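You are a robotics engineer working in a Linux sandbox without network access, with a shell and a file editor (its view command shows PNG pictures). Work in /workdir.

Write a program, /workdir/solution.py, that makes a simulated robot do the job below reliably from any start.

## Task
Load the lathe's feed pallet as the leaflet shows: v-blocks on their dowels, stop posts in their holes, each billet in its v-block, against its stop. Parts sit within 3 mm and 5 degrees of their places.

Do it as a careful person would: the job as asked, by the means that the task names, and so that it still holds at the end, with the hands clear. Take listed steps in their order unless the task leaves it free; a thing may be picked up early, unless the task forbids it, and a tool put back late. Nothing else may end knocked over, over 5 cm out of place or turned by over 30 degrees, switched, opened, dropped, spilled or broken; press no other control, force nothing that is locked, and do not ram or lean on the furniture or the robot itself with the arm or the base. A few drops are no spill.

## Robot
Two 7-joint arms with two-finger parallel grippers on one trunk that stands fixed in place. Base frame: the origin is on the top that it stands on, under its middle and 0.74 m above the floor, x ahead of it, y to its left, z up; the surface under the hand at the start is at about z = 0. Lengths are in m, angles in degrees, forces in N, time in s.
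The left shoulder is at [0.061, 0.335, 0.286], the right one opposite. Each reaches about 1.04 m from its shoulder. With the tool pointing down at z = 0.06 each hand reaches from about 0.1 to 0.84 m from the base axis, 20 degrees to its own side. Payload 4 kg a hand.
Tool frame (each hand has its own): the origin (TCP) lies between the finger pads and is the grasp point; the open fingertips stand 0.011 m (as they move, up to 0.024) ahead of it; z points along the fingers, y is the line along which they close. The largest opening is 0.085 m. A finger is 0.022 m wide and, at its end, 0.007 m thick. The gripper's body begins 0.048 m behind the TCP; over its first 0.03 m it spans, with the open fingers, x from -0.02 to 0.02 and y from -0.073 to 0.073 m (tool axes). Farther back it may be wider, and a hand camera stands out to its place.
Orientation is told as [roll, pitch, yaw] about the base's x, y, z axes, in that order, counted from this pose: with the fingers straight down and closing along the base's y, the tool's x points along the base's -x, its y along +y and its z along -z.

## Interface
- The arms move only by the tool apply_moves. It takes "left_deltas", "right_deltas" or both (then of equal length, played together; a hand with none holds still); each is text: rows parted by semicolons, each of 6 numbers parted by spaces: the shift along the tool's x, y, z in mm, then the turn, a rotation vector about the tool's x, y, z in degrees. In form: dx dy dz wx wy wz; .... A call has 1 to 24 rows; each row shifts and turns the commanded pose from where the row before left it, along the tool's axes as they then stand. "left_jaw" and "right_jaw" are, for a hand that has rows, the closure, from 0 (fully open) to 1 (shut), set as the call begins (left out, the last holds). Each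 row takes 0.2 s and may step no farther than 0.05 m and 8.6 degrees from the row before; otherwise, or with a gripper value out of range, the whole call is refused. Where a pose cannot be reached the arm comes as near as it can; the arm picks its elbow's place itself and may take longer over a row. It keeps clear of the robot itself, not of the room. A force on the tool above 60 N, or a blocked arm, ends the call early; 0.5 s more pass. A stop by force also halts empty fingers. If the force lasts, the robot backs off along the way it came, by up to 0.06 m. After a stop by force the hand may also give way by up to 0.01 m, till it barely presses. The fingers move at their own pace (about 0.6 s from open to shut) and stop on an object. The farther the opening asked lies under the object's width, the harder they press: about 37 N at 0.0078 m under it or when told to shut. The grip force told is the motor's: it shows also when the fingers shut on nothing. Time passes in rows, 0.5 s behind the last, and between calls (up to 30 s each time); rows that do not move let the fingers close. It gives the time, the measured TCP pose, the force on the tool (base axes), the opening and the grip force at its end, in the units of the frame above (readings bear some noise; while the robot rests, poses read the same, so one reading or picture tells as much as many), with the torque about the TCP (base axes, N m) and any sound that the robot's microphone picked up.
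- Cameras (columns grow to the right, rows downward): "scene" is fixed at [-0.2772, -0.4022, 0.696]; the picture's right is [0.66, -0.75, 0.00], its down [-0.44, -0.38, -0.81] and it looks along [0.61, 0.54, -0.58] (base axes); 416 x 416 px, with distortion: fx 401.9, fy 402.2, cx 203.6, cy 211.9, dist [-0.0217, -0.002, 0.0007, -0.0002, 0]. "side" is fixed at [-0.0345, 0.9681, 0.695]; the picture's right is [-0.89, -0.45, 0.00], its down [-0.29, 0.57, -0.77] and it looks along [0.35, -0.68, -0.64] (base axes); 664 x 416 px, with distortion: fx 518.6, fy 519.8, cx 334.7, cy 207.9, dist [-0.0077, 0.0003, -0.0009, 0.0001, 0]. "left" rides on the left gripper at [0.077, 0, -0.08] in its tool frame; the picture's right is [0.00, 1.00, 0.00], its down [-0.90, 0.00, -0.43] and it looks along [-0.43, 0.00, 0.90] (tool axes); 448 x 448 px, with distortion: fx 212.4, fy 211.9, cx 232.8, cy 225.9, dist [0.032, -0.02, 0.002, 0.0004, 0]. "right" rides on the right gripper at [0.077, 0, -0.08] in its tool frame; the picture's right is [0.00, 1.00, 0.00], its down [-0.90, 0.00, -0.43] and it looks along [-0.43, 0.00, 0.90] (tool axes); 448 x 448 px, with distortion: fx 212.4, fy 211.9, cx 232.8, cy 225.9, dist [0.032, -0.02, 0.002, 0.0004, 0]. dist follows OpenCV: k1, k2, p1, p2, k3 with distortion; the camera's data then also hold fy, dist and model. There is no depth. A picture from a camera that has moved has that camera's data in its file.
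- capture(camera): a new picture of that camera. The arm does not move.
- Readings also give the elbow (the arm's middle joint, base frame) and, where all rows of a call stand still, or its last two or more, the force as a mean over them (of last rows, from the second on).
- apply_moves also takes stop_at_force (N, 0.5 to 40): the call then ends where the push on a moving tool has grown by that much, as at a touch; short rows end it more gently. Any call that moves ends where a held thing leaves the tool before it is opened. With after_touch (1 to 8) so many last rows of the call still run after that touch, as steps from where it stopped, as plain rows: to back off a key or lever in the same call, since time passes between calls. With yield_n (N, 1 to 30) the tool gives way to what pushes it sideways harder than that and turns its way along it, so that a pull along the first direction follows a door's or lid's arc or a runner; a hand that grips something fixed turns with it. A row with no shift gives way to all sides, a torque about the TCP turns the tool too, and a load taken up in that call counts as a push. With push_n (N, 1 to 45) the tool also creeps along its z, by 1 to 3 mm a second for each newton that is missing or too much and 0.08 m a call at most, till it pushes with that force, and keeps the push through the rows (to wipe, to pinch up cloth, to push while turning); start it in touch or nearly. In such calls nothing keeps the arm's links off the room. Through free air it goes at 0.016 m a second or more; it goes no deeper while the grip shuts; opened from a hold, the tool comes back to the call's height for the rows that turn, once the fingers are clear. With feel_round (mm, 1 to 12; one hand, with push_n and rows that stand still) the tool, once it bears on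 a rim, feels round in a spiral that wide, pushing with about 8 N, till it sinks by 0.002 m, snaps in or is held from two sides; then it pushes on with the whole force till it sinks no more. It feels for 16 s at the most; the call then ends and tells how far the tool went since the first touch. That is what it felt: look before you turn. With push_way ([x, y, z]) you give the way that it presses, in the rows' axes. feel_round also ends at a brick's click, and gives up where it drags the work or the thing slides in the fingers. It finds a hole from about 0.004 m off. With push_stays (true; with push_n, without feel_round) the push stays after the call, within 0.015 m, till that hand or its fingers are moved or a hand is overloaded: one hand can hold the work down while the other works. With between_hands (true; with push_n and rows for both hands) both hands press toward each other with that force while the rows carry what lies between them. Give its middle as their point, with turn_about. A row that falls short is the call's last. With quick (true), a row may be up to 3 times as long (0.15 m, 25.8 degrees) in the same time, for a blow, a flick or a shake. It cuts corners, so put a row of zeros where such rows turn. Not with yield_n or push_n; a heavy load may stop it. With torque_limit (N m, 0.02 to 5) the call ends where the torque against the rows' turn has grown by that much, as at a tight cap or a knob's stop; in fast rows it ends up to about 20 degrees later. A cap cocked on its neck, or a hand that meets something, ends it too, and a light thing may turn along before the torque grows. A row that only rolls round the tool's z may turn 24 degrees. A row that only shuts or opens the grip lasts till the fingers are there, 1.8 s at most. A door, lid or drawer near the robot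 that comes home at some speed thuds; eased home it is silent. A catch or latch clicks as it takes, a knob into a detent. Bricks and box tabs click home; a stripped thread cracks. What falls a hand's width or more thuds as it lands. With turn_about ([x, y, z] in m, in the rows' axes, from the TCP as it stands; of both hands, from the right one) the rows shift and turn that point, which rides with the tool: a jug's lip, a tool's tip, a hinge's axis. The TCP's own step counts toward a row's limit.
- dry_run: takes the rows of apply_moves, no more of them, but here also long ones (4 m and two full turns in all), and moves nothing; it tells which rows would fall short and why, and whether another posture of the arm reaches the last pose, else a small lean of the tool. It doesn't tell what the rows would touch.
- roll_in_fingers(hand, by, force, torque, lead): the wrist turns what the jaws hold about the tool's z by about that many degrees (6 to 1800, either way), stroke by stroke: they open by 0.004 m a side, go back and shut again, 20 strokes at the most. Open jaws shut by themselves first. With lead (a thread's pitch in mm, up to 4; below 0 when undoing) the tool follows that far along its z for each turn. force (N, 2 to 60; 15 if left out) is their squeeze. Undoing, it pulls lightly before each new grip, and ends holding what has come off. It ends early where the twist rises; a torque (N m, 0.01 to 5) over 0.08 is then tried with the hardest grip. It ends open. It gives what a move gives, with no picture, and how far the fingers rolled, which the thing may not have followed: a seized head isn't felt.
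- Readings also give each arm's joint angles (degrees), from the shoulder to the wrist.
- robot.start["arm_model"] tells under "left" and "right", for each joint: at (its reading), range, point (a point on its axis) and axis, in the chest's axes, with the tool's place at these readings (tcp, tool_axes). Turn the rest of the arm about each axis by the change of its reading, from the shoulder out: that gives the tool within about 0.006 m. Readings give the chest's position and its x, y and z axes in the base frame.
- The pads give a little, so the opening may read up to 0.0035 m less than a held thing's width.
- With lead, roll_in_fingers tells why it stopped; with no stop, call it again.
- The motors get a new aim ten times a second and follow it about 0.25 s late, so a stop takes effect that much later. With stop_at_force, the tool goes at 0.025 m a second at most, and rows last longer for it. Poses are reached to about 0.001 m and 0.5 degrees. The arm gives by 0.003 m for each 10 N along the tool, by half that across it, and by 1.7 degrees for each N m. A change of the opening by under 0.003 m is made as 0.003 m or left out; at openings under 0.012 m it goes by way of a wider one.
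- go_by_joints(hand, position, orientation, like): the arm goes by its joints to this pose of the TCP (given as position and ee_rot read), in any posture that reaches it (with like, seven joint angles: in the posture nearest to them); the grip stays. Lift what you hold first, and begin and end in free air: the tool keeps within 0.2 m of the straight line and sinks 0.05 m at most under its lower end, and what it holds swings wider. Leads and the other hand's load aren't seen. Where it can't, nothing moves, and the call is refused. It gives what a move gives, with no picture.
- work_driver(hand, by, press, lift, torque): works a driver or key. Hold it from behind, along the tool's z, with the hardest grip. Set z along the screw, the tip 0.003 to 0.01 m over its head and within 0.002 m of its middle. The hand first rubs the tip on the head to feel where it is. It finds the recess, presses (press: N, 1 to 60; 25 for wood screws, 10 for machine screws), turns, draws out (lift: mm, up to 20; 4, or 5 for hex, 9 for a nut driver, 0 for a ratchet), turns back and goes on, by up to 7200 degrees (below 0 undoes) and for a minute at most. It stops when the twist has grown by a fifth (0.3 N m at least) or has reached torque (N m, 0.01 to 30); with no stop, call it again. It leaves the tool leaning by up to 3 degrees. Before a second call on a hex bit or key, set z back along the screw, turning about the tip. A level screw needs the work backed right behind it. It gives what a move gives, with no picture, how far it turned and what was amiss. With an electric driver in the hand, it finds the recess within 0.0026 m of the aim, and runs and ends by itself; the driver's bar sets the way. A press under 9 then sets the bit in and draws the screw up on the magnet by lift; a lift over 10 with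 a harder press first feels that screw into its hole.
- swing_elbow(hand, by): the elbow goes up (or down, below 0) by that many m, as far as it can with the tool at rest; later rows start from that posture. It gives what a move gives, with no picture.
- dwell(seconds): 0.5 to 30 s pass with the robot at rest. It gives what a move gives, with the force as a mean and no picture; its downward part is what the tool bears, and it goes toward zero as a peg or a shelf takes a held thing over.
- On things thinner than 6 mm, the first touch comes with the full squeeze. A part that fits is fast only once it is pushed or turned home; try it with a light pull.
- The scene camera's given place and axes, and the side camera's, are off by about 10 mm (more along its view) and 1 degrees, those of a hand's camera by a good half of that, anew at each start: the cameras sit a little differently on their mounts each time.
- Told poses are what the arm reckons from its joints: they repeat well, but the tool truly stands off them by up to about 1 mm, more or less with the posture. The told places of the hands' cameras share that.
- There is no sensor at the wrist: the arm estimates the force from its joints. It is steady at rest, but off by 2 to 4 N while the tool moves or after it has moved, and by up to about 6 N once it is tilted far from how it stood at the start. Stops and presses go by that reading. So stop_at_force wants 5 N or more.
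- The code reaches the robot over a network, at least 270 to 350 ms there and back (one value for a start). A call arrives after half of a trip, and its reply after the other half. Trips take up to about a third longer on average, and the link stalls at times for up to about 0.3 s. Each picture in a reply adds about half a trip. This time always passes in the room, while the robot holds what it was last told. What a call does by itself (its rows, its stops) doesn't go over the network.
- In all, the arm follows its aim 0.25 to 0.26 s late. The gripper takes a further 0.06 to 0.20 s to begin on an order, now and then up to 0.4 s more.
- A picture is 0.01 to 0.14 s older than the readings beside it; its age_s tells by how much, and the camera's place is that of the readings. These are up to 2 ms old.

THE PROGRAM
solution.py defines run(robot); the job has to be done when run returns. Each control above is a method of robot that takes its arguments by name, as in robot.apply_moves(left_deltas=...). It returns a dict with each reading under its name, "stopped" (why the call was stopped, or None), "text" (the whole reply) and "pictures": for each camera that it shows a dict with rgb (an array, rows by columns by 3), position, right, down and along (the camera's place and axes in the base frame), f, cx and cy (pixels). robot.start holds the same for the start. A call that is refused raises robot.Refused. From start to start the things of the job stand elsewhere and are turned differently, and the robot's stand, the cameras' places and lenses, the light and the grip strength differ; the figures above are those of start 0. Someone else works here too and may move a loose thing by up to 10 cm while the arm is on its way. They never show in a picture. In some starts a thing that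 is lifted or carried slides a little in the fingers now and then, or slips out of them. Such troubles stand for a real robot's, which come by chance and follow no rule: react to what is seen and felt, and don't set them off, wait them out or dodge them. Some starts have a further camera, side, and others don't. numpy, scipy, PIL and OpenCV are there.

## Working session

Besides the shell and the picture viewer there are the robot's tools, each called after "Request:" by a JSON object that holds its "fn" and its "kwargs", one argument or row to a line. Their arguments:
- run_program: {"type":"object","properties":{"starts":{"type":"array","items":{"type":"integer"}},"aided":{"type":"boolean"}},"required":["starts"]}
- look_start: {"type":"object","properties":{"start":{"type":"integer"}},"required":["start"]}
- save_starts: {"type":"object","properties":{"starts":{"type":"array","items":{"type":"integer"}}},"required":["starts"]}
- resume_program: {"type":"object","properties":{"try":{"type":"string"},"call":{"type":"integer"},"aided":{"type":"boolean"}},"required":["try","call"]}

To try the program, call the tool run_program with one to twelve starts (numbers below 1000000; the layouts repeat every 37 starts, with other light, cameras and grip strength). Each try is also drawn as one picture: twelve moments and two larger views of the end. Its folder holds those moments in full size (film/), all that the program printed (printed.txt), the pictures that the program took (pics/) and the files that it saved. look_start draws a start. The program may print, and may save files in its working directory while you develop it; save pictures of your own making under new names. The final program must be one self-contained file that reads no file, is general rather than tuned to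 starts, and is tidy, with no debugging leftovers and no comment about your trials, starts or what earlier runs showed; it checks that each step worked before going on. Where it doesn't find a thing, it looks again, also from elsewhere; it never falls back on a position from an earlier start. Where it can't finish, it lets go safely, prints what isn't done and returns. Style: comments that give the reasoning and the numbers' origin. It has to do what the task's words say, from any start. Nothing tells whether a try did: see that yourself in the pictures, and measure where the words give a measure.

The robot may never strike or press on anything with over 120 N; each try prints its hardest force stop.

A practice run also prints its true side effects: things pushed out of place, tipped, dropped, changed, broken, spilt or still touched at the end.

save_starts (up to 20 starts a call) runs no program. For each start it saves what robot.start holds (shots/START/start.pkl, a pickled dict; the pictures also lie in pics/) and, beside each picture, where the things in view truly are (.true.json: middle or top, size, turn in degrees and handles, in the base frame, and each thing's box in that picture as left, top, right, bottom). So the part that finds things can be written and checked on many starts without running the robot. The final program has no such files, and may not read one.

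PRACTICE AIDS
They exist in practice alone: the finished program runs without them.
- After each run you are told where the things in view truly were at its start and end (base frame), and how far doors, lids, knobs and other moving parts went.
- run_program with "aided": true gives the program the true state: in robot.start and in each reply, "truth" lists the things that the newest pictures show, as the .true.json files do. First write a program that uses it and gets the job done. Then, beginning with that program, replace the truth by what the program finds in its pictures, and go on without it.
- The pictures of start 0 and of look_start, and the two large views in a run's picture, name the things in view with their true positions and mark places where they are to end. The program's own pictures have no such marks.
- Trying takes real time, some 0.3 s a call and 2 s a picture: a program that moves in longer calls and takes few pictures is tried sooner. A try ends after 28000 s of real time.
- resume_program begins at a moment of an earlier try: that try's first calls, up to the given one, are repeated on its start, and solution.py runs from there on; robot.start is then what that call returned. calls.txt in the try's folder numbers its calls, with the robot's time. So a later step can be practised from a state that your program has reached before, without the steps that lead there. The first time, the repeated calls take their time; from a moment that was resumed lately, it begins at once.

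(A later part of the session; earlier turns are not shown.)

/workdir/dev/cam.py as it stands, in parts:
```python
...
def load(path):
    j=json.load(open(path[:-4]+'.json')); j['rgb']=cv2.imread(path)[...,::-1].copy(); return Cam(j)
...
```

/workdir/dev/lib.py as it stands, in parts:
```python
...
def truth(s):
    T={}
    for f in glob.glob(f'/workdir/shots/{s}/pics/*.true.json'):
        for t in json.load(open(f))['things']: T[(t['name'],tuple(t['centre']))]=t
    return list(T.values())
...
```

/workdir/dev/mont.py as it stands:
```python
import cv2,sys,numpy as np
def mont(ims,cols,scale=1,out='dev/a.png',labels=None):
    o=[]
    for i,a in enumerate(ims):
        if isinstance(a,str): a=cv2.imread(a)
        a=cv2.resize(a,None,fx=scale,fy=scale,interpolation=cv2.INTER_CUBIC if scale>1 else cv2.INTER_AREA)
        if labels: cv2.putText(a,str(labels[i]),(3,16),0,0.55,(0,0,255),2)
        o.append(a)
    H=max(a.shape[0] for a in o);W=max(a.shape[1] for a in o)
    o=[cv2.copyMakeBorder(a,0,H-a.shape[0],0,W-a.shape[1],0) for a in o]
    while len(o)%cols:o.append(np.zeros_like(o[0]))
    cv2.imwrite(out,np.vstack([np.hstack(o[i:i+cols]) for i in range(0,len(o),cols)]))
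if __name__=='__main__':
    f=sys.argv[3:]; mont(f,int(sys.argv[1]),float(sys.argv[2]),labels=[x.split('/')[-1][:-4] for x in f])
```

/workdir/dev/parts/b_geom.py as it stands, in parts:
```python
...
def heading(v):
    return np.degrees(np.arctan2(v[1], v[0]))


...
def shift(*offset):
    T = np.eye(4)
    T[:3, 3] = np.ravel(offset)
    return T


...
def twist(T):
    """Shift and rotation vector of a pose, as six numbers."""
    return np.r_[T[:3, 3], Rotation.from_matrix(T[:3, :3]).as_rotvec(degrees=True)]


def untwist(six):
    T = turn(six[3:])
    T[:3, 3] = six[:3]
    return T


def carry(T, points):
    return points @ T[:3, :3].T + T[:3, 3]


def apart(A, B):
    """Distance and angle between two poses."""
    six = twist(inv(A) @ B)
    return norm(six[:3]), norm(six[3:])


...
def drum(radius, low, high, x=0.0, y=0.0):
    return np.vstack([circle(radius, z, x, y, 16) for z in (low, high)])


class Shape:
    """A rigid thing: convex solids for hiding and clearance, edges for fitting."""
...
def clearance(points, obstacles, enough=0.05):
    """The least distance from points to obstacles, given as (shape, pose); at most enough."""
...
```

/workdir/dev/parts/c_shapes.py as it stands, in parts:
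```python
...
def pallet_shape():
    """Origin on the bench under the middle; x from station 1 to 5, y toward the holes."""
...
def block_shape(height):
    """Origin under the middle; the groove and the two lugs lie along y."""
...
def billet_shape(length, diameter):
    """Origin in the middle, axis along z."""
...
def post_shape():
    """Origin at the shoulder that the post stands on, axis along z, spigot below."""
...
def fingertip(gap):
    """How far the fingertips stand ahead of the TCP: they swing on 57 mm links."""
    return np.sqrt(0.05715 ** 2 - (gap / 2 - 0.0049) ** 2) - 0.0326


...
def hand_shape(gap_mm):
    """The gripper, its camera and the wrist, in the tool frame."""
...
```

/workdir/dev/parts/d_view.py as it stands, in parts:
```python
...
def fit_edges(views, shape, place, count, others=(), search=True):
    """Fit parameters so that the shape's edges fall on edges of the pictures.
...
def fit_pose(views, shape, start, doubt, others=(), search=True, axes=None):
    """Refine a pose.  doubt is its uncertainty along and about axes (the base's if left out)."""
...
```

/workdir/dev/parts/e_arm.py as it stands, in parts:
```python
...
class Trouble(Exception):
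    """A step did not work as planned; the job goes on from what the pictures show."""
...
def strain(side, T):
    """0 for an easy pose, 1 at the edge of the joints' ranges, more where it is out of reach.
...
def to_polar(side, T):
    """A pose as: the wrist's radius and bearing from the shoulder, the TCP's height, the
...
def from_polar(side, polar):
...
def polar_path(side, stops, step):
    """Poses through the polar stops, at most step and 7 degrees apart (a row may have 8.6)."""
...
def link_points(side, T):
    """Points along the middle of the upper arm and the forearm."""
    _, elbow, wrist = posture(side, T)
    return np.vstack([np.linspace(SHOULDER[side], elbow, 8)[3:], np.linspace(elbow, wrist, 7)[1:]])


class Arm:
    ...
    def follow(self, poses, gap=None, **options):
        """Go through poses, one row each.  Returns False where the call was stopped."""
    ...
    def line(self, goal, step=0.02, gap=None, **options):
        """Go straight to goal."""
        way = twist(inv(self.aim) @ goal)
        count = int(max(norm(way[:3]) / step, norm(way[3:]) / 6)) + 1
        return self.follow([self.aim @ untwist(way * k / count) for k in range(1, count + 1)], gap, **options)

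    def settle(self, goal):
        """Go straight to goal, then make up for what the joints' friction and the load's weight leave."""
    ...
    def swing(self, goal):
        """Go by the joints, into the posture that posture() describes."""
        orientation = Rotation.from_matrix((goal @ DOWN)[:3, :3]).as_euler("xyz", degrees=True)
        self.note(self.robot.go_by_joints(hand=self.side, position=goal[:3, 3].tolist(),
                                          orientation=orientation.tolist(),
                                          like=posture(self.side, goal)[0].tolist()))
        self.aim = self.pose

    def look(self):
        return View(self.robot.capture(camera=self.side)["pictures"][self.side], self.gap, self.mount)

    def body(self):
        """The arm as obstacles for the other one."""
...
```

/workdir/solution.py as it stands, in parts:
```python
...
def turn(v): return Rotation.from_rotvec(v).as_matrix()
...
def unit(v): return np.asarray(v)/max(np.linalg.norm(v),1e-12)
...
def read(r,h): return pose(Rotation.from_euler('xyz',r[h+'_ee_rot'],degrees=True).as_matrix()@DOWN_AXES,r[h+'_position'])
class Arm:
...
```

View /workdir/dev/a.png

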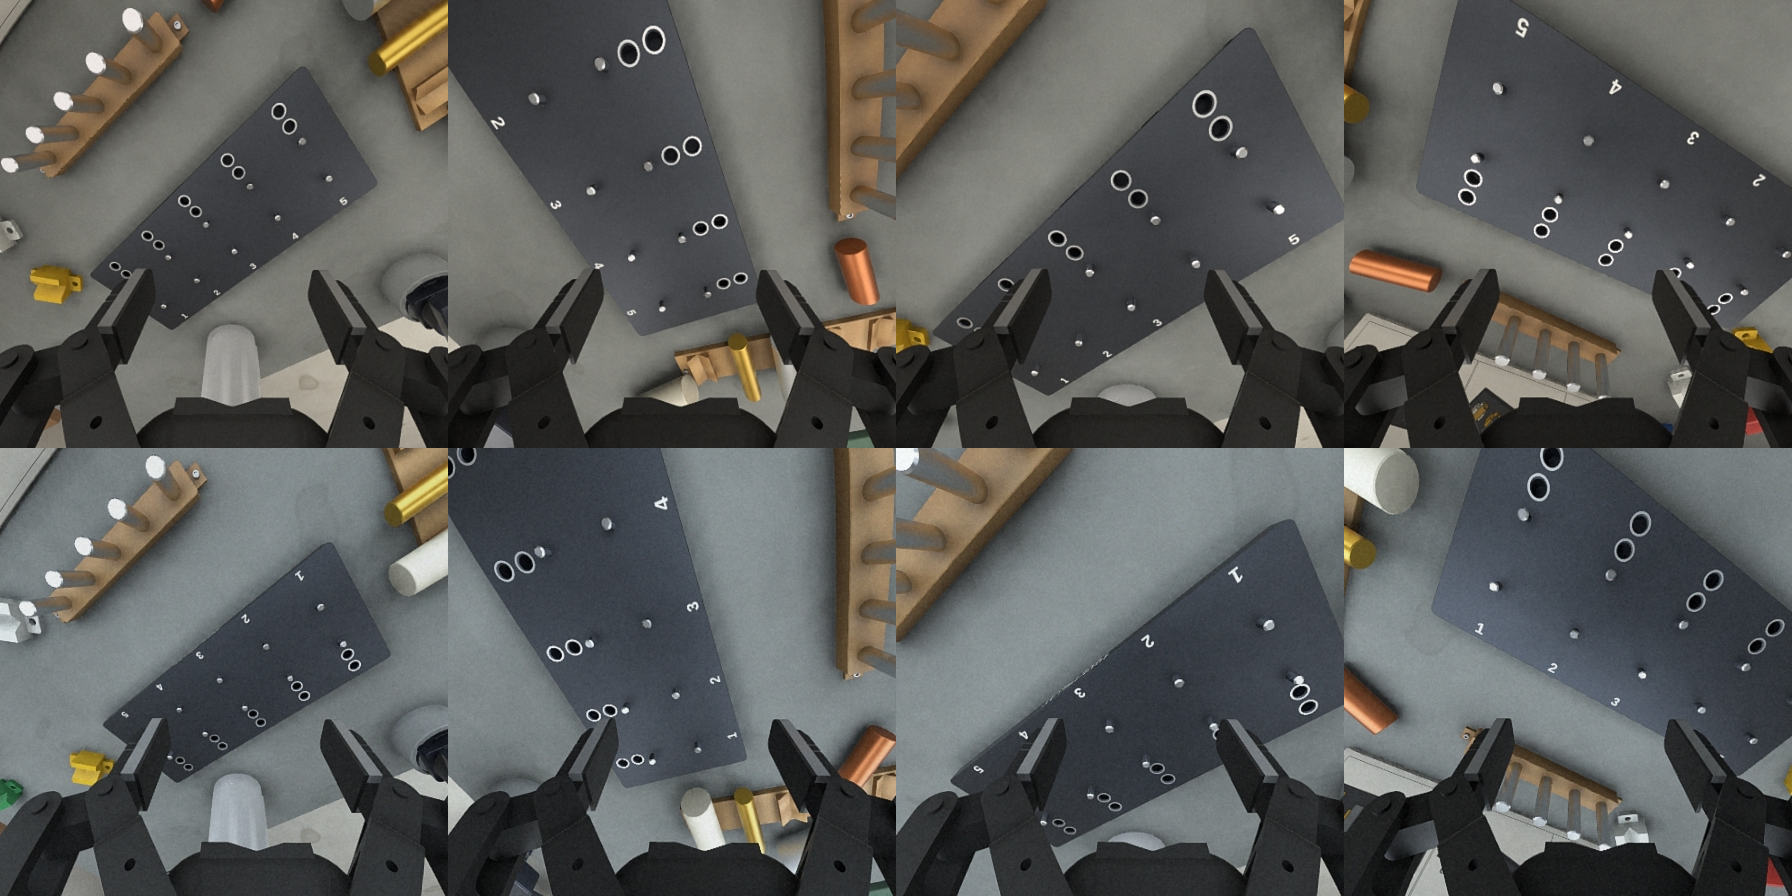

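```bash
cd /workdir && cat > dev/parts/g_plan.py <<'EOF'
# ------------------------------------------------------------------ planning

PAD_HALF = 0.011        # half a finger's width
HOVER = 0.07            # height over a grip or a seat at which free moves end


def raised(T, height):
    return shift(0, 0, height) @ T


def backed(T, distance):
    """The tool drawn back between its pads, as nearly straight up as they allow."""
    return shift(distance * unit(Z - T[2, 1] * T[:3, 1])) @ T


def hand_points(T, gap):
    return carry(T, hand_shape(round(gap * 1000)).skin)


def effort(side, T):
    """How little a tool pose is liked: upright and well within reach is best."""
    lean = np.degrees(np.arccos(np.clip(-T[2, 2], -1, 1)))
    if lean > 65:
        return np.inf
    worst = max(strain(side, T), strain(side, raised(T, HOVER)))
    return (lean / 25) ** 2 + 2 * worst ** 2 if worst < 1 else np.inf


def crowding(side, T, width, opening, obstacles):
    """A cost for little room round the hand as it comes, grips and leaves; infinite where it would touch."""
    if clearance(link_points(side, T), obstacles, 0.08) < 0.07:
        return np.inf
    closed = hand_points(T, width)
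    if closed[:, 2].min() < 0.001 or clearance(closed, obstacles, 0.001) < 0.0005:
        return np.inf
    points = np.vstack([hand_points(backed(T, h), opening) for h in (0, 0.012, 0.03, HOVER)])
    if points[:, 2].min() < 0.001:
        return np.inf
    room = clearance(points, obstacles, 0.006)
    return (0.006 - room) / 0.004 if room > 0.0005 else np.inf


def grasps(part):
    """(cost, tool pose, width) for the ways to hold a part as it now lies."""
    for centre, across, width, cost in part.holds:
        centre, across = carry(part.pose, centre), part.pose[:3, :3] @ across
        if abs(across[2]) > 0.4:
            continue
        down = unit(across[2] * across - Z)
        deepest = min(part.depth, centre[2] - 0.003 - abs(across[2]) * (width / 2 + 0.012))
        for (depth, extra), lean, sign in itertools.product(
                ((deepest, 0), (min(deepest - 0.002, 0.005), 1)), (0, 8, -8, 16, -16, 25, -25, 35, -35, 45, -45, 55, -55), (1, -1)):
            fingers = turn(lean * across)[:3, :3] @ down
            # the pads' lowest corner is to lie depth under the centre
            bite = (depth - PAD_HALF * abs(np.sin(np.radians(lean)))) / np.cos(np.radians(lean))
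            T = shift(centre - (fingertip(width) - bite) * fingers)
            T[:3, :3] = np.c_[np.cross(sign * across, fingers), sign * across, fingers]
            yield cost + extra + max(0, 0.004 - bite) / 0.002, T, width


def best_put(side, part, grip, width, seats, obstacles, limit=np.inf):
    """The cheapest way to set a held part on one of seats, (cost, pose): cost and the part's pose."""
    options = [(cost + effort(side, seat @ spin @ inv(grip)), seat @ spin)
               for cost, seat in seats for spin in part.spins]
    best = (np.inf, None)
    for cost, pose in sorted(options, key=lambda o: o[0]):
        if cost >= min(limit, best[0]):
            break
        cost += crowding(side, pose @ inv(grip), width, width + 0.008, obstacles)
        if cost < best[0]:
            best = (cost, pose)
    return best


def best_move(part, seats, obstacles, handicap):
    """The cheapest (cost, side, tool pose, width, opening) that takes a part to one of seats."""
    options = [(cost + handicap(side, T) + effort(side, T), side, T, width)
               for cost, T, width in grasps(part) for side in SHOULDER]
    best = (np.inf,)
    for cost, side, T, width in sorted(options, key=lambda o: o[0]):
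        if cost >= best[0]:
            break
        put = best_put(side, part, inv(T) @ part.pose, width, seats, obstacles, best[0] - cost)[0]
        for play, extra in ((0.016, 0), (0.007, 1)):
            opening = min(width + play, OPEN)
            if cost + put + extra < best[0]:
                total = cost + put + extra + crowding(side, T, width, opening, obstacles)
                if total < best[0]:
                    best = (total, side, T, width, opening)
    return best


def route(arm, goal, obstacles, gap):
    """Poses from where the arm is to goal, at the lowest level that is clear; None if there is none."""
    side = arm.side
    cloud = hand_shape(round(gap * 1000)).skin
    if arm.load:
        cloud = np.vstack([cloud, carry(arm.grip, arm.load.shape.skin)])

    def room(T):
        points = carry(T, cloud)
        return min(points[:, 2].min(), clearance(points, obstacles, 0.02),
                   clearance(link_points(side, T), obstacles, 0.08) - 0.06)

    # Near its two ends a path may be as tight, and as near the joints' limits, as the ends are.
    ends = [(T[:3, 3], room(T) - 0.002) for T in (arm.aim, goal)]
    limit = max(1, strain(side, arm.aim) + 0.1)

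    def free(T):
        need = min([0.018] + [least + 0.15 * norm((T[:3, 3] - at)[:2]) for at, least in ends])
        return strain(side, T) <= limit and room(T) >= need

    start, end = to_polar(side, arm.aim), to_polar(side, goal)
    for level, radius in [(level, radius) for level in (0, 0.11, 0.14, 0.18, 0.24, 0.33, 0.40)
                          for radius in (None, 0.36, 0.5)]:
        lifted = [np.r_[p[:2], max(p[2], level), p[3:]] for p in (start, end)]
        detour = [np.r_[radius, p[1:]] for p in lifted] if radius else []
        poses = polar_path(side, [start, lifted[0], *detour, lifted[1], end], 0.03)
        if all(free(T) for T in poses):
            return poses or [goal]
    return None


EOF
cat > dev/parts/f_find.py <<'EOF'
# ------------------------------------------------------- the parts and places

class Thing:
    """A loose thing: its shape and where it is.  Parts add where they belong and how to hold them."""

    def __init__(self, name, kind, shape, place=None):
        self.name, self.kind, self.shape = name, kind, shape
        self.place = place      # its pose on the pallet when the job is done
        self.pose = None        # in the base frame; None while it is not known
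        self.done = False
        self.holds = []         # (centre, closing direction, width, cost)
        self.spins = []         # turns that leave it looking the same
        self.depth = 0.010      # how far past the centre of a hold the fingertips go
        self.lead = 0.0         # how far over its seat it first meets the pallet


def make_parts():
    """The fifteen parts in the leaflet's order: v-blocks, posts, long billets, short billets."""
    blocks, posts, billets = [], [], []
    for station, (colour, height, metal, length, diameter) in enumerate(PLAN):
        x = PITCH * (station - 2)
        block = Thing(f"{colour} v-block", "block", block_shape(height), shift(x, BLOCK_Y, PLATE_TOP))
        block.holds = [(GROOVE * Z, X, 0.048, 0), (0.004 * Z, Y, 0.074, 6)]     # by its sides, or its lugs
        block.spins = [turn(a * Z) for a in (0, 180)]
        block.lead = DOWEL_TOP - PLATE_TOP

        hole = FAR_HOLE if length > 0.1 else NEAR_HOLE
        post = Thing(f"stop post {station + 1}", "post", post_shape(), shift(x, hole, PLATE_TOP))
        post.holds = [(0.040 * Z, turn(a * Z)[:3, 0], 2 * POST_RADIUS, 0) for a in range(0, 180, 30)]
        post.spins = [turn(a * Z) for a in range(0, 360, 30)]
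        post.lead = SPIGOT

        axis = GROOVE + diameter / np.sqrt(2)       # its height in the 90 degree groove
        billet = Thing(f"{metal} billet", "billet", billet_shape(length, diameter),
                       shift(x, hole - POST_RADIUS - length / 2, PLATE_TOP + axis) @ turn(90 * Z) @ turn(90 * Y))
        billet.holds = [(along * Z, turn(roll * Z)[:3, 1], diameter, abs(along) / 0.005 + abs(roll) / 10)
                        for along in (0, 0.012, -0.012) for roll in (0, 18, -18)]
        billet.spins = [turn(flip * X) @ turn(roll * Z) for flip in (0, 180) for roll in (0, 18, -18)]
        billet.depth = min(0.010, axis - height - 0.001)      # the fingertips must clear the block's top
        billet.lead = 0.008

        blocks.append(block)
        posts.append(post)
        billets.append(billet)
    return blocks + posts + sorted(billets[::-1], key=lambda b: -b.shape.high[2])


# The robot's own columns and its camera pole, as seen by the hand cameras.
ROBOT = [(Shape(drum(0.05, 0, 0.34)), shift(0.06, y, 0)) for y in (-0.33, 0.33)]
ROBOT.append((Shape(drum(0.055, 0, 0.16)), np.eye(4)))

EOF
cat > dev/parts/h_job.py <<'EOF'
# ------------------------------------------------------------------- the job

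# How far off a pose may be, along and about the axes of the base (lying things) or the tool (held ones).
ROUGH = {"pallet": (0.005, 0.005, 0.001, 0, 0, 1.5), "block": (0.006, 0.006, 0.001, 0, 0, 8),
         "post": (0.004, 0.004, 0.001, 0.5, 0.5, 0), "billet": (0.006, 0.006, 0.003, 3, 3, 6)}
IN_HAND = (0.002, 0.0005, 0.002, 0.7, 3, 0.7)


class Job:
    def __init__(self, robot):
        self.robot = robot
        self.arms = {side: Arm(robot, side) for side in SHOULDER}
        self.pallet = Thing("pallet", "pallet", pallet_shape())
        self.parts = make_parts()
        self.fixtures = list(ROBOT)
        self.working = None

    def obstacles(self, *without):
        return self.fixtures + [(t.shape, t.pose) for t in (self.pallet, *self.parts)
                                if t.pose is not None and t not in without]

    # ---- moving

    def travel(self, arm, goal, gap=None):
        other = next(a for a in self.arms.values() if a is not arm)
        poses = route(arm, goal, self.obstacles(arm.load) + other.body(), max(arm.gap, gap or 0))
        if poses is None:
            raise Trouble(f"no clear way for the {arm.side} hand")
        if not arm.follow(poses + [goal], gap):
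            raise Trouble(f"the {arm.side} hand was stopped: {arm.stopped}")
        distance, angle = apart(arm.pose, goal)
        if distance > 0.008 or angle > 4:
            arm.aim = arm.pose
            raise Trouble(f"the {arm.side} hand fell short")

    def park(self, arm):
        for bearing in (60, 30, 0, -15):
            goal = from_polar(arm.side, (0.34, MIRROR[arm.side] * bearing, 0.34, 0, 0, 180))
            if clearance(hand_points(goal, OPEN), self.fixtures, 0.06) > 0.05:
                break
        self.travel(arm, goal, OPEN)

    def use(self, side):
        """Give the bench to one arm."""
        if self.working not in (None, self.arms[side]):
            self.park(self.working)
        self.working = self.arms[side]
        return self.working

    def over(self, side, point, height, spin):
        out = point - SHOULDER[side]
        return from_polar(side, (np.clip(norm(out[:2]), 0.32, 0.64), heading(out), height, 0, 0, spin))

    def calibrate(self, arm):
        views = []
        for spin, height in ((180, 0.20), (280, 0.13), (180, 0.10), (80, 0.13)):
            self.travel(arm, self.over(arm.side, self.pallet.pose[:3, 3], height, spin), OPEN)
            views.append(arm.look())
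        mount, pose, support = fit_mount(views, self.pallet.shape, self.pallet.pose, arm.mount)
        arm.mount[:], self.pallet.pose = mount, pose
        self.log("calib", arm.side, support)

    def measure(self, thing, views, held=None):
        others = self.obstacles(thing) + ([held] if held else [])
        pose, support, points = fit_pose(views, thing.shape, thing.pose, ROUGH[thing.kind], others)
        self.log("measure", thing, pose, support, points)
        thing.pose = pose
        return support

    def measure_load(self, arm, view):
        pose, support, points = fit_pose([view], arm.load.shape, view.hand @ arm.grip, IN_HAND, axes=view.hand)
        self.log("load", arm.load, pose, support, points, view.hand @ arm.grip)
        return inv(view.hand) @ pose

    def pick(self, part, seats):
        plan = best_move(part, seats, self.obstacles(part), lambda side, T: 0.3 * (self.arms[side] is not self.working))
        self.log("plan", part.name, plan)
        if len(plan) == 1:
            raise Trouble("no grip")
        _, side, T, width, opening = plan
        arm = self.use(side)
        grip = inv(T) @ part.pose
        self.travel(arm, backed(T, 0.09), OPEN)
        views = [arm.look()]
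        self.measure(part, views)
        arm.line(backed(part.pose @ inv(grip), 0.04), gap=opening)
        arm.follow([arm.aim] * 2)
        views.append(arm.look())
        self.measure(part, views)
        T = part.pose @ inv(grip)
        arm.settle(backed(T, 0.025))
        arm.line(T, 0.005, stop_at_force=8)
        self.log("down", arm, T)
        arm.fingers(0)
        self.log("shut", arm, T)
        arm.load, arm.grip = part, inv(arm.pose) @ part.pose
        arm.grip[1, 3] = grip[1, 3]
        self.measure_load(arm, arm.look())
        arm.line(raised(T, 0.025), 0.005)
        arm.line(raised(T, HOVER))
        self.log("up", arm, arm.aim)
        part.pose = None
        self.measure_load(arm, arm.look())
        return arm, width

    def put(self, arm, width):
        part = arm.load
        _, seat = best_put(arm.side, part, arm.grip, width, [(0, self.pallet.pose @ part.place)], self.obstacles(part))
        seat = inv(self.pallet.pose) @ seat
        self.travel(arm, raised(self.pallet.pose @ seat @ inv(arm.grip), HOVER))
        back = shift(0, -0.002, 0) if part.kind == "billet" else np.eye(4)
        for height in (part.lead + 0.008, part.lead + 0.003):
            view = arm.look()
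            self.measure_load(arm, view)
            self.measure(self.pallet, [view], (part.shape, view.hand @ arm.grip))
            T = self.pallet.pose @ back @ seat @ inv(arm.grip)
            arm.settle(raised(T, height))
            self.log("settled", arm, arm.aim)
        arm.line(raised(T, -0.002), 0.003, stop_at_force=8)
        self.log("seated", arm, T)
        if part.kind == "billet":
            arm.line(self.pallet.pose @ shift(0, 0.001, 0.0003) @ seat @ inv(arm.grip), 0.002)
            arm.follow([arm.aim] * 2)
            self.log("slid", arm, T)
        arm.fingers(width + 0.008)
        arm.load = None
        arm.line(backed(T, 0.04), 0.01)
        part.pose = self.pallet.pose @ seat
        self.measure(part, [arm.look()])
        arm.line(backed(T, HOVER))

    def start(self):
        for arm in self.arms.values():
            s = MIRROR[arm.side]
            goal = arm.aim.copy()
            goal[:3, 3] = (0.40, s * 0.27, 0.40)
            arm.line(goal, 0.04)
            arm.swing(from_polar(arm.side, (0.34, 0, 0.40, 0, 0, 180)))
        self.survey()
        for side in self.arms:
            self.calibrate(self.use(side))

    def run(self):
        self.start()
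        for part in self.parts:
            seats = [(0, self.pallet.pose @ part.place)]
            try:
                self.put(*self.pick(part, seats))
            except Trouble as trouble:
                print(part.name, trouble)
                if any(a.load for a in self.arms.values()):
                    return
        self.park(self.working)


def fit_mount(views, shape, pose, mount):
    scale = np.array([0.005] * 3 + [0.6] * 3 + [0.004, 0.004, 0.0005, 1])

    def moved(x):
        x = x * scale
        return mount @ untwist(x[:6]), pose @ untwist(np.r_[x[6:9], 0, 0, x[9]])

    x, support, _ = fit_edges(views, shape, lambda x, v: inv(v.hand @ moved(x)[0]) @ moved(x)[1], 10)
    return *moved(x), support


def run(robot):
    Job(robot).run()
EOF
cat > dev/stub.py <<'EOF'


# ---- DEV OVERLAY
import pickle, traceback
class Rec:
    def __init__(s, r):
        s.r = r; s.start = r.start; s.Refused = r.Refused; s.calls = []; s.truth = r.start.get('truth'); s.time = 0
    def __getattr__(s, n):
        def f(**k):
            rep = getattr(s.r, n)(**k)
            s.calls.append((n, k, {a: ({c: {x: y for x, y in p.items() if x != 'rgb'} for c, p in b.items()} if a == 'pictures' and b else b) for a, b in rep.items()}))
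            if rep.get('truth'): s.truth = rep['truth']
            s.time = rep.get('time', s.time)
            return rep
        return f
def tpose(t):
    c = np.array(t['centre']); n = t['name']
    if 'billet' in n: return shift(c) @ turn(t['yaw'] * Z) @ turn(90 * Y)
    if 'post' in n: return shift(c[0], c[1], t['foot_top_z'][0] + SPIGOT)
    return shift(c[0], c[1], t['foot_top_z'][0]) @ turn(t['yaw'] * Z)
def f3(v, k=1000): return '(' + ' '.join('%.1f' % (x * k) for x in v) + ')'
def log(self, what, *a):
    R = self.robot; pre = '%d %.0fs %s' % (len(R.calls), R.time, what)
    if what in ('measure', 'load'):
        th, pose, sup, n = a[:4]; c = carry(pose, th.shape.middle); e = ''
        ts = [t for t in R.truth or [] if th.name[:6] in t['name']]
        if ts:
            t = min(ts, key=lambda t: norm(np.array(t['centre']) - c)); e = 'err' + f3(c - np.array(t['centre'])) + ' tilt %s' % t['tilt']
        if what == 'load':
            d = twist(inv(a[4]) @ pose); e += ' vs grip' + f3(c - carry(a[4], th.shape.middle)) + f3(d[3:], 1)
        else: e += ' moved' + f3(c - carry(th.pose, th.shape.middle))
        print(pre, th.name, 'sup %.2f n %d' % (sup, n), e)
    elif what == 'plan':
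        p = a[1]; print(pre, a[0], '%.2f' % p[0], *( (p[1], to_polar(p[1], p[2]).round(2), p[3:]) if len(p) > 1 else ()))
    elif isinstance(a[0], Arm):
        arm, T = a; print(pre, 'off', f3(arm.pose[:3, 3] - T[:3, 3]), '%.1fdeg' % apart(arm.pose, T)[1], 'F', f3(arm.force, 1), 'gap %.1f' % (arm.gap * 1e3), (arm.stopped or '')[:90])
    else: print(pre, *a)
Job.log = log
def survey(self):
    T = list(self.robot.truth)
    for side, arm in self.arms.items():
        for spin in (180, 80, 280):
            arm.follow(polar_path(side, [to_polar(side, arm.aim), np.array([.34, 0, .4, 0, 0, spin])], .04)); arm.look(); T += self.robot.truth
        arm.follow(polar_path(side, [to_polar(side, arm.aim), np.array([.34, 0, .4, 0, 0, 180])], .04))
    T = list({(t['name'], tuple(t['centre'])): t for t in T}.values())
    posts = [t for t in T if 'post' in t['name']]
    for th in (self.pallet, *self.parts):
        t = posts.pop() if th.kind == 'post' else [t for t in T if th.name[:6] in t['name']][0]
        th.pose = tpose(t)
    P = np.array([t['centre'] for t in T if 'post' in t['name']]); c = P.mean(0) * [1, 1, 0]
    F = shift(c) @ turn((0 if np.ptp(P[:, 0]) < .05 else -90) * Z)
    self.fixtures += [(Shape(box((-.015, .015), (-.11, .11), (0, RACK_TOP))), F), (Shape(box((.305, .5), (-2, 2), (0, 1.5))), F),
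                      (Shape(np.array([(x, y, z) for y in (-.16, .35) for x, z in ((.097, 0), (.255, .25), (.3, 0))])), F)]
    for arm in self.arms.values(): self.park(arm)
if STUB: Job.survey = survey
def run(robot):
    R = Rec(robot)
    try:
        J = Job(R)
        if ONLY: J.run = lambda: only(J)
        J.run()
    except Exception: traceback.print_exc(file=__import__('sys').stdout)
    pickle.dump(R.calls, open('calls.pkl', 'wb'))
    print('\n' * 3 + ' ' * 3000)
EOF
cat > dev/build.sh <<'EOF'
#!/bin/bash
# build.sh [final|stub|dev]
cd /workdir; cat dev/parts/*.py > solution.py
if [ "$1" != final ]; then
  [ "$1" = stub ] && echo "STUB=True; ONLY=None" >> solution.py || echo "STUB=False; ONLY=None" >> solution.py
  cat dev/stub.py >> solution.py
fi
python3 -c "import ast;ast.parse(open('solution.py').read())" && wc -l solution.py
EOF
chmod +x dev/build.sh; cp solution.py dev/survey_collector.py; dev/build.sh stub
cat > dev/t_plan.py <<'EOF'
exec(open('/workdir/dev/lib.py').read())
def world(s):
    T=truth(s); pallet=Thing('pallet','pallet',pallet_shape()); parts=make_parts(); posts=[t for t in T if 'post' in t['name']]
    P=np.array([t['centre'] for t in posts]); c=P.mean(0)*[1,1,0]
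    for th in (pallet,*parts): th.pose=tpose(posts.pop() if th.kind=='post' else [t for t in T if th.name[:6] in t['name']][0])
    F=shift(c)@turn((0 if np.ptp(P[:,0])<.05 else -90)*Z)
    fix=ROBOT+[(Shape(box((-.015,.015),(-.11,.11),(0,RACK_TOP))),F),(Shape(box((.305,.5),(-2,2),(0,1.5))),F),(Shape(np.array([(x,y,z) for y in (-.115,.305) for x,z in ((.097,0),(.255,.25),(.3,0))])),F)]
    return pallet,parts,fix
if __name__=='__main__':
  for s in (map(int,sys.argv[1:]) if len(sys.argv)>1 else range(37)):
    pallet,parts,fix=world(s); out=[]; t0=time.time()
    for p in parts:
        obs=fix+[(t.shape,t.pose) for t in (pallet,*parts) if t is not p]
        b=best_move(p,[(0,pallet.pose@p.place)],obs,lambda s,T:0)
        out.append('%s%.1f'%(b[1][0].upper(),b[0]) if len(b)>1 else '--'+p.name[:4]+'--'); p.pose=pallet.pose@p.place
    print(s,' '.join(out),'%.0fs'%(time.time()-t0),flush=True)
EOF
timeout 550 python3 dev/t_plan.py
```

```text
1014 solution.py
0 L2.3 L2.4 L1.8 L1.0 L0.4 R0.6 R0.0 R0.0 L0.2 L0.0 L1.3 R1.1 L2.5 R1.0 R1.1 6s
1 L0.5 L1.3 L0.5 R0.3 L0.1 R0.0 R0.0 L0.0 L0.0 L0.0 L1.1 L2.5 R0.8 L1.0 R1.1 5s
2 L2.4 L2.2 L0.7 R1.5 L0.3 R0.0 R0.0 R0.0 L0.0 L0.0 L1.1 L1.2 R0.7 L1.9 R1.2 5s
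3 L0.3 L0.4 L12.7 L1.1 L1.4 R0.0 R0.0 R0.0 R0.2 R0.8 L2.1 L1.5 R0.5 R1.0 R1.1 5s
4 L0.3 L0.3 L0.4 R1.2 R0.9 L0.0 R0.0 R0.0 R0.0 R0.0 R1.7 L1.1 L0.4 R1.0 L1.1 4s
5 R5.6 --gree-- --red -- L0.3 R0.4 L0.0 L0.0 L0.0 R0.0 R0.0 R3.0 R1.0 L0.4 L1.0 L1.1 5s
6 L1.6 L1.0 L0.4 L3.2 L0.2 R0.0 R0.0 R0.0 L0.0 L0.0 L1.1 L1.1 R0.6 R1.0 R1.1 4s
7 L0.6 L0.9 L0.7 L2.3 L0.3 L0.1 R0.0 R0.0 L0.1 L0.0 L1.2 L1.3 L0.8 R1.0 R1.1 5s
8 --blue-- L0.3 L0.1 R0.5 R0.1 L0.0 L0.0 R0.0 R0.0 R0.0 L1.6 L0.9 L0.7 R1.0 R1.4 5s
9 L3.8 L2.2 L0.4 L0.7 L0.3 R0.0 R0.0 R0.0 L0.0 L0.0 L1.1 L1.1 R0.9 R1.0 R1.1 4s
10 L1.1 L2.4 L0.3 R0.3 L0.3 R0.0 R0.0 L0.0 L0.0 L0.0 L1.1 L2.9 R0.9 R1.0 R1.1 4s
11 L1.0 L0.9 L0.5 L1.0 L1.0 L0.2 R0.0 R0.0 L0.0 L0.0 L1.1 L1.1 L1.2 R1.0 R1.1 5s
12 --blue-- L0.7 L0.3 L0.8 L0.2 R0.1 R0.0 R0.0 L0.0 L0.0 L1.1 L1.1 R0.6 L1.0 R1.1 5s
13 L0.4 L1.0 L2.0 L2.6 L2.7 R0.0 R0.0 R0.0 R0.2 R1.7 L4.5 L2.5 L0.5 R1.0 R1.1 5s
14 L0.4 L0.3 L0.6 L4.0 L3.5 L0.0 R0.0 L0.0 L0.0 L0.0 L1.1 L0.9 L0.6 R2.0 R1.1 5s
15 L1.9 L1.7 L0.5 L1.1 R1.3 L0.0 R0.0 R0.0 R0.0 R0.1 R1.7 L1.2 L0.4 R1.0 L1.2 4s
16 L0.3 L0.3 L0.6 L1.7 L0.6 R0.0 R0.0 R0.0 R0.2 R0.8 L1.4 R1.1 R0.5 R1.0 R1.1 5s
17 L6.2 L1.5 L1.0 L0.4 L0.3 L0.3 R0.0 R0.0 L0.1 L0.0 L1.1 L1.6 R1.0 R1.0 R1.1 5s
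18 L0.5 L0.4 L0.3 L1.0 L0.1 L0.1 L0.1 L0.0 L0.0 L0.0 L1.1 L1.1 L0.7 L1.2 R1.1 4s
19 L1.3 L2.0 L0.5 L0.7 L0.6 R0.0 R0.0 R0.0 R0.2 R0.8 L1.5 R1.1 L0.4 R1.0 R1.1 5s
20 L0.6 L0.4 L0.3 R0.3 L0.2 R0.0 R0.0 L0.0 L0.0 L0.0 L1.1 L0.9 R0.6 R1.0 R1.1 4s
21 L2.3 L1.8 L1.1 L1.0 L0.3 L0.5 R0.0 R0.0 L0.1 L0.0 L1.1 L11.8 R1.0 R1.0 R1.1 6s
22 L0.4 L0.9 L0.3 R5.1 L0.1 L0.1 R0.1 L0.0 L0.0 L0.0 L1.1 L1.1 L0.7 R1.0 R1.1 4s
23 L1.0 L3.3 L1.0 L0.6 L0.3 L0.2 R0.0 R0.0 L0.2 L0.0 L1.3 R2.9 L1.2 R1.0 R1.1 5s
24 --blue-- L2.5 L1.4 L4.4 L0.4 R0.2 R0.0 R0.0 R0.0 L0.0 L1.1 L2.0 R0.9 R1.0 R1.2 4s
25 L0.8 L0.8 L0.4 R4.6 L0.3 L0.2 R0.2 R0.0 L0.0 L0.0 L1.1 L4.2 L0.9 R1.0 R1.1 5s
26 L1.3 L5.9 L0.4 R0.5 L0.6 R0.0 R0.0 R0.0 L0.0 L0.0 L1.1 L1.1 R0.8 L1.0 R1.3 4s
27 L0.8 L1.0 L0.3 L1.6 L0.2 L0.2 R0.0 R0.0 L0.0 L0.0 L1.1 L1.1 R0.7 R1.0 R1.1 4s
28 L0.3 L0.3 L0.5 R2.1 R1.0 L0.0 L0.0 R0.0 R0.0 R0.0 R1.7 L1.1 L0.4 R1.0 R1.3 4s
29 L1.0 L0.9 L0.6 L3.4 L0.3 L0.2 R0.0 R0.0 L0.0 L0.0 L1.1 L1.1 L1.2 R1.0 R1.1 5s
30 --blue-- L0.5 L1.2 L1.8 L3.0 R0.0 R0.0 R0.0 R0.2 R0.8 R2.0 R1.1 L0.4 R1.0 R1.1 5s
31 L1.0 L1.0 L0.6 L1.1 L6.9 L0.2 R0.2 R0.0 L0.0 L0.0 L1.1 R1.3 L1.3 R1.0 R1.1 6s
32 L0.5 L1.1 L0.3 R0.6 L0.4 R0.0 R0.0 L0.0 L0.0 L0.0 L1.1 L0.9 R0.6 R1.0 R1.1 5s
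33 L1.3 L1.0 L2.0 L1.2 L0.1 L0.2 R0.0 R0.0 L0.0 L0.0 L1.1 L1.1 R0.7 R1.0 R1.1 7s
34 L1.0 L1.0 L0.7 L0.9 L0.4 L0.2 R0.0 R0.0 L0.0 L0.0 L1.1 L1.3 L1.3 R1.0 R1.1 5s
35 L2.0 L0.6 L0.4 L1.0 L0.3 L0.1 R0.2 R0.0 L0.0 L0.0 L1.1 L1.1 L0.7 R1.0 R1.1 5s
36 L0.4 L0.9 L0.6 R0.5 L0.2 R0.0 R0.0 L0.0 L0.0 L0.0 L1.1 L0.9 R0.6 R1.0 R1.1 4s
```

```bash
cd /workdir
dev/build.sh stub && tail -5 solution.py
```

```text
1014 solution.py
        if ONLY: J.run = lambda: only(J)
        J.run()
    except Exception: traceback.print_exc(file=__import__('sys').stdout)
    pickle.dump(R.calls, open('calls.pkl', 'wb'))
    print('\n' * 3 + ' ' * 3000)
```

Request:
{"fn": "run_program", "kwargs": {
  "starts": [36],
  "aided": true
}}

```text
start 36: the program ran to its end; ended at 919 s after 605 calls; force stops 0; side effects: none; picture: runs/009_start36/film.png
truly, at the start (base frame, m): pallet plate middle [0.306, 0.063, 0.015], turned -90.0 degrees; blue v-block middle [0.471, 0.376, 0.017], turned -94.0 degrees; stop post middle [0.465, 0.188, 0.038], turned -90.0 degrees; aluminium billet middle [0.38, -0.21, 0.034], turned -90.0 degrees; green v-block middle [0.246, 0.502, 0.013], turned 122.0 degrees; stop post middle [0.465, 0.144, 0.038], turned -90.0 degrees; copper billet middle [0.469, -0.097, 0.014], turned -46.0 degrees; red v-block middle [0.377, 0.459, 0.016], turned 9.0 degrees; stop post middle [0.465, 0.1, 0.038], turned -90.0 degrees; nylon billet middle [0.187, -0.246, 0.02], turned -107.0 degrees; yellow v-block middle [0.273, 0.362, 0.014], turned -160.0 degrees; stop post middle [0.465, 0.056, 0.038], turned -90.0 degrees; steel billet middle [0.504, -0.21, 0.027], turned -90.0 degrees; white v-block middle [0.455, 0.269, 0.012], turned 145.0 degrees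; stop post middle [0.465, 0.012, 0.038], turned -90.0 degrees; brass billet middle [0.318, -0.21, 0.022], turned -90.0 degrees
truly, at the end (base frame, m): pallet plate middle [0.306, 0.063, 0.015], turned -90.0 degrees; blue v-block middle [0.303, 0.215, 0.036], turned -90.0 degrees; stop post middle [0.372, -0.089, 0.039], turned -180.0 degrees; aluminium billet middle [0.304, 0.215, 0.065], turned 0.0 degrees; green v-block middle [0.303, 0.139, 0.032], turned 90.0 degrees; stop post middle [0.353, -0.013, 0.039], turned 180.0 degrees; copper billet middle [0.305, 0.139, 0.053], turned 0.0 degrees; red v-block middle [0.304, 0.063, 0.035], turned -89.0 degrees; stop post middle [0.372, 0.063, 0.039], turned 180.0 degrees; nylon billet middle [0.304, 0.063, 0.061], turned 1.0 degrees; yellow v-block middle [0.304, -0.013, 0.033], turned -90.0 degrees; stop post middle [0.353, 0.139, 0.039], turned -59.0 degrees; steel billet middle [0.305, -0.013, 0.055], turned 0.0 degrees; white v-block middle [0.304, -0.089, 0.031], turned -90.0 degrees; stop post middle [0.372, 0.216, 0.039], turned -119.0 degrees; brass billet middle [0.318, -0.21, 0.022], turned -90.0 degrees
```

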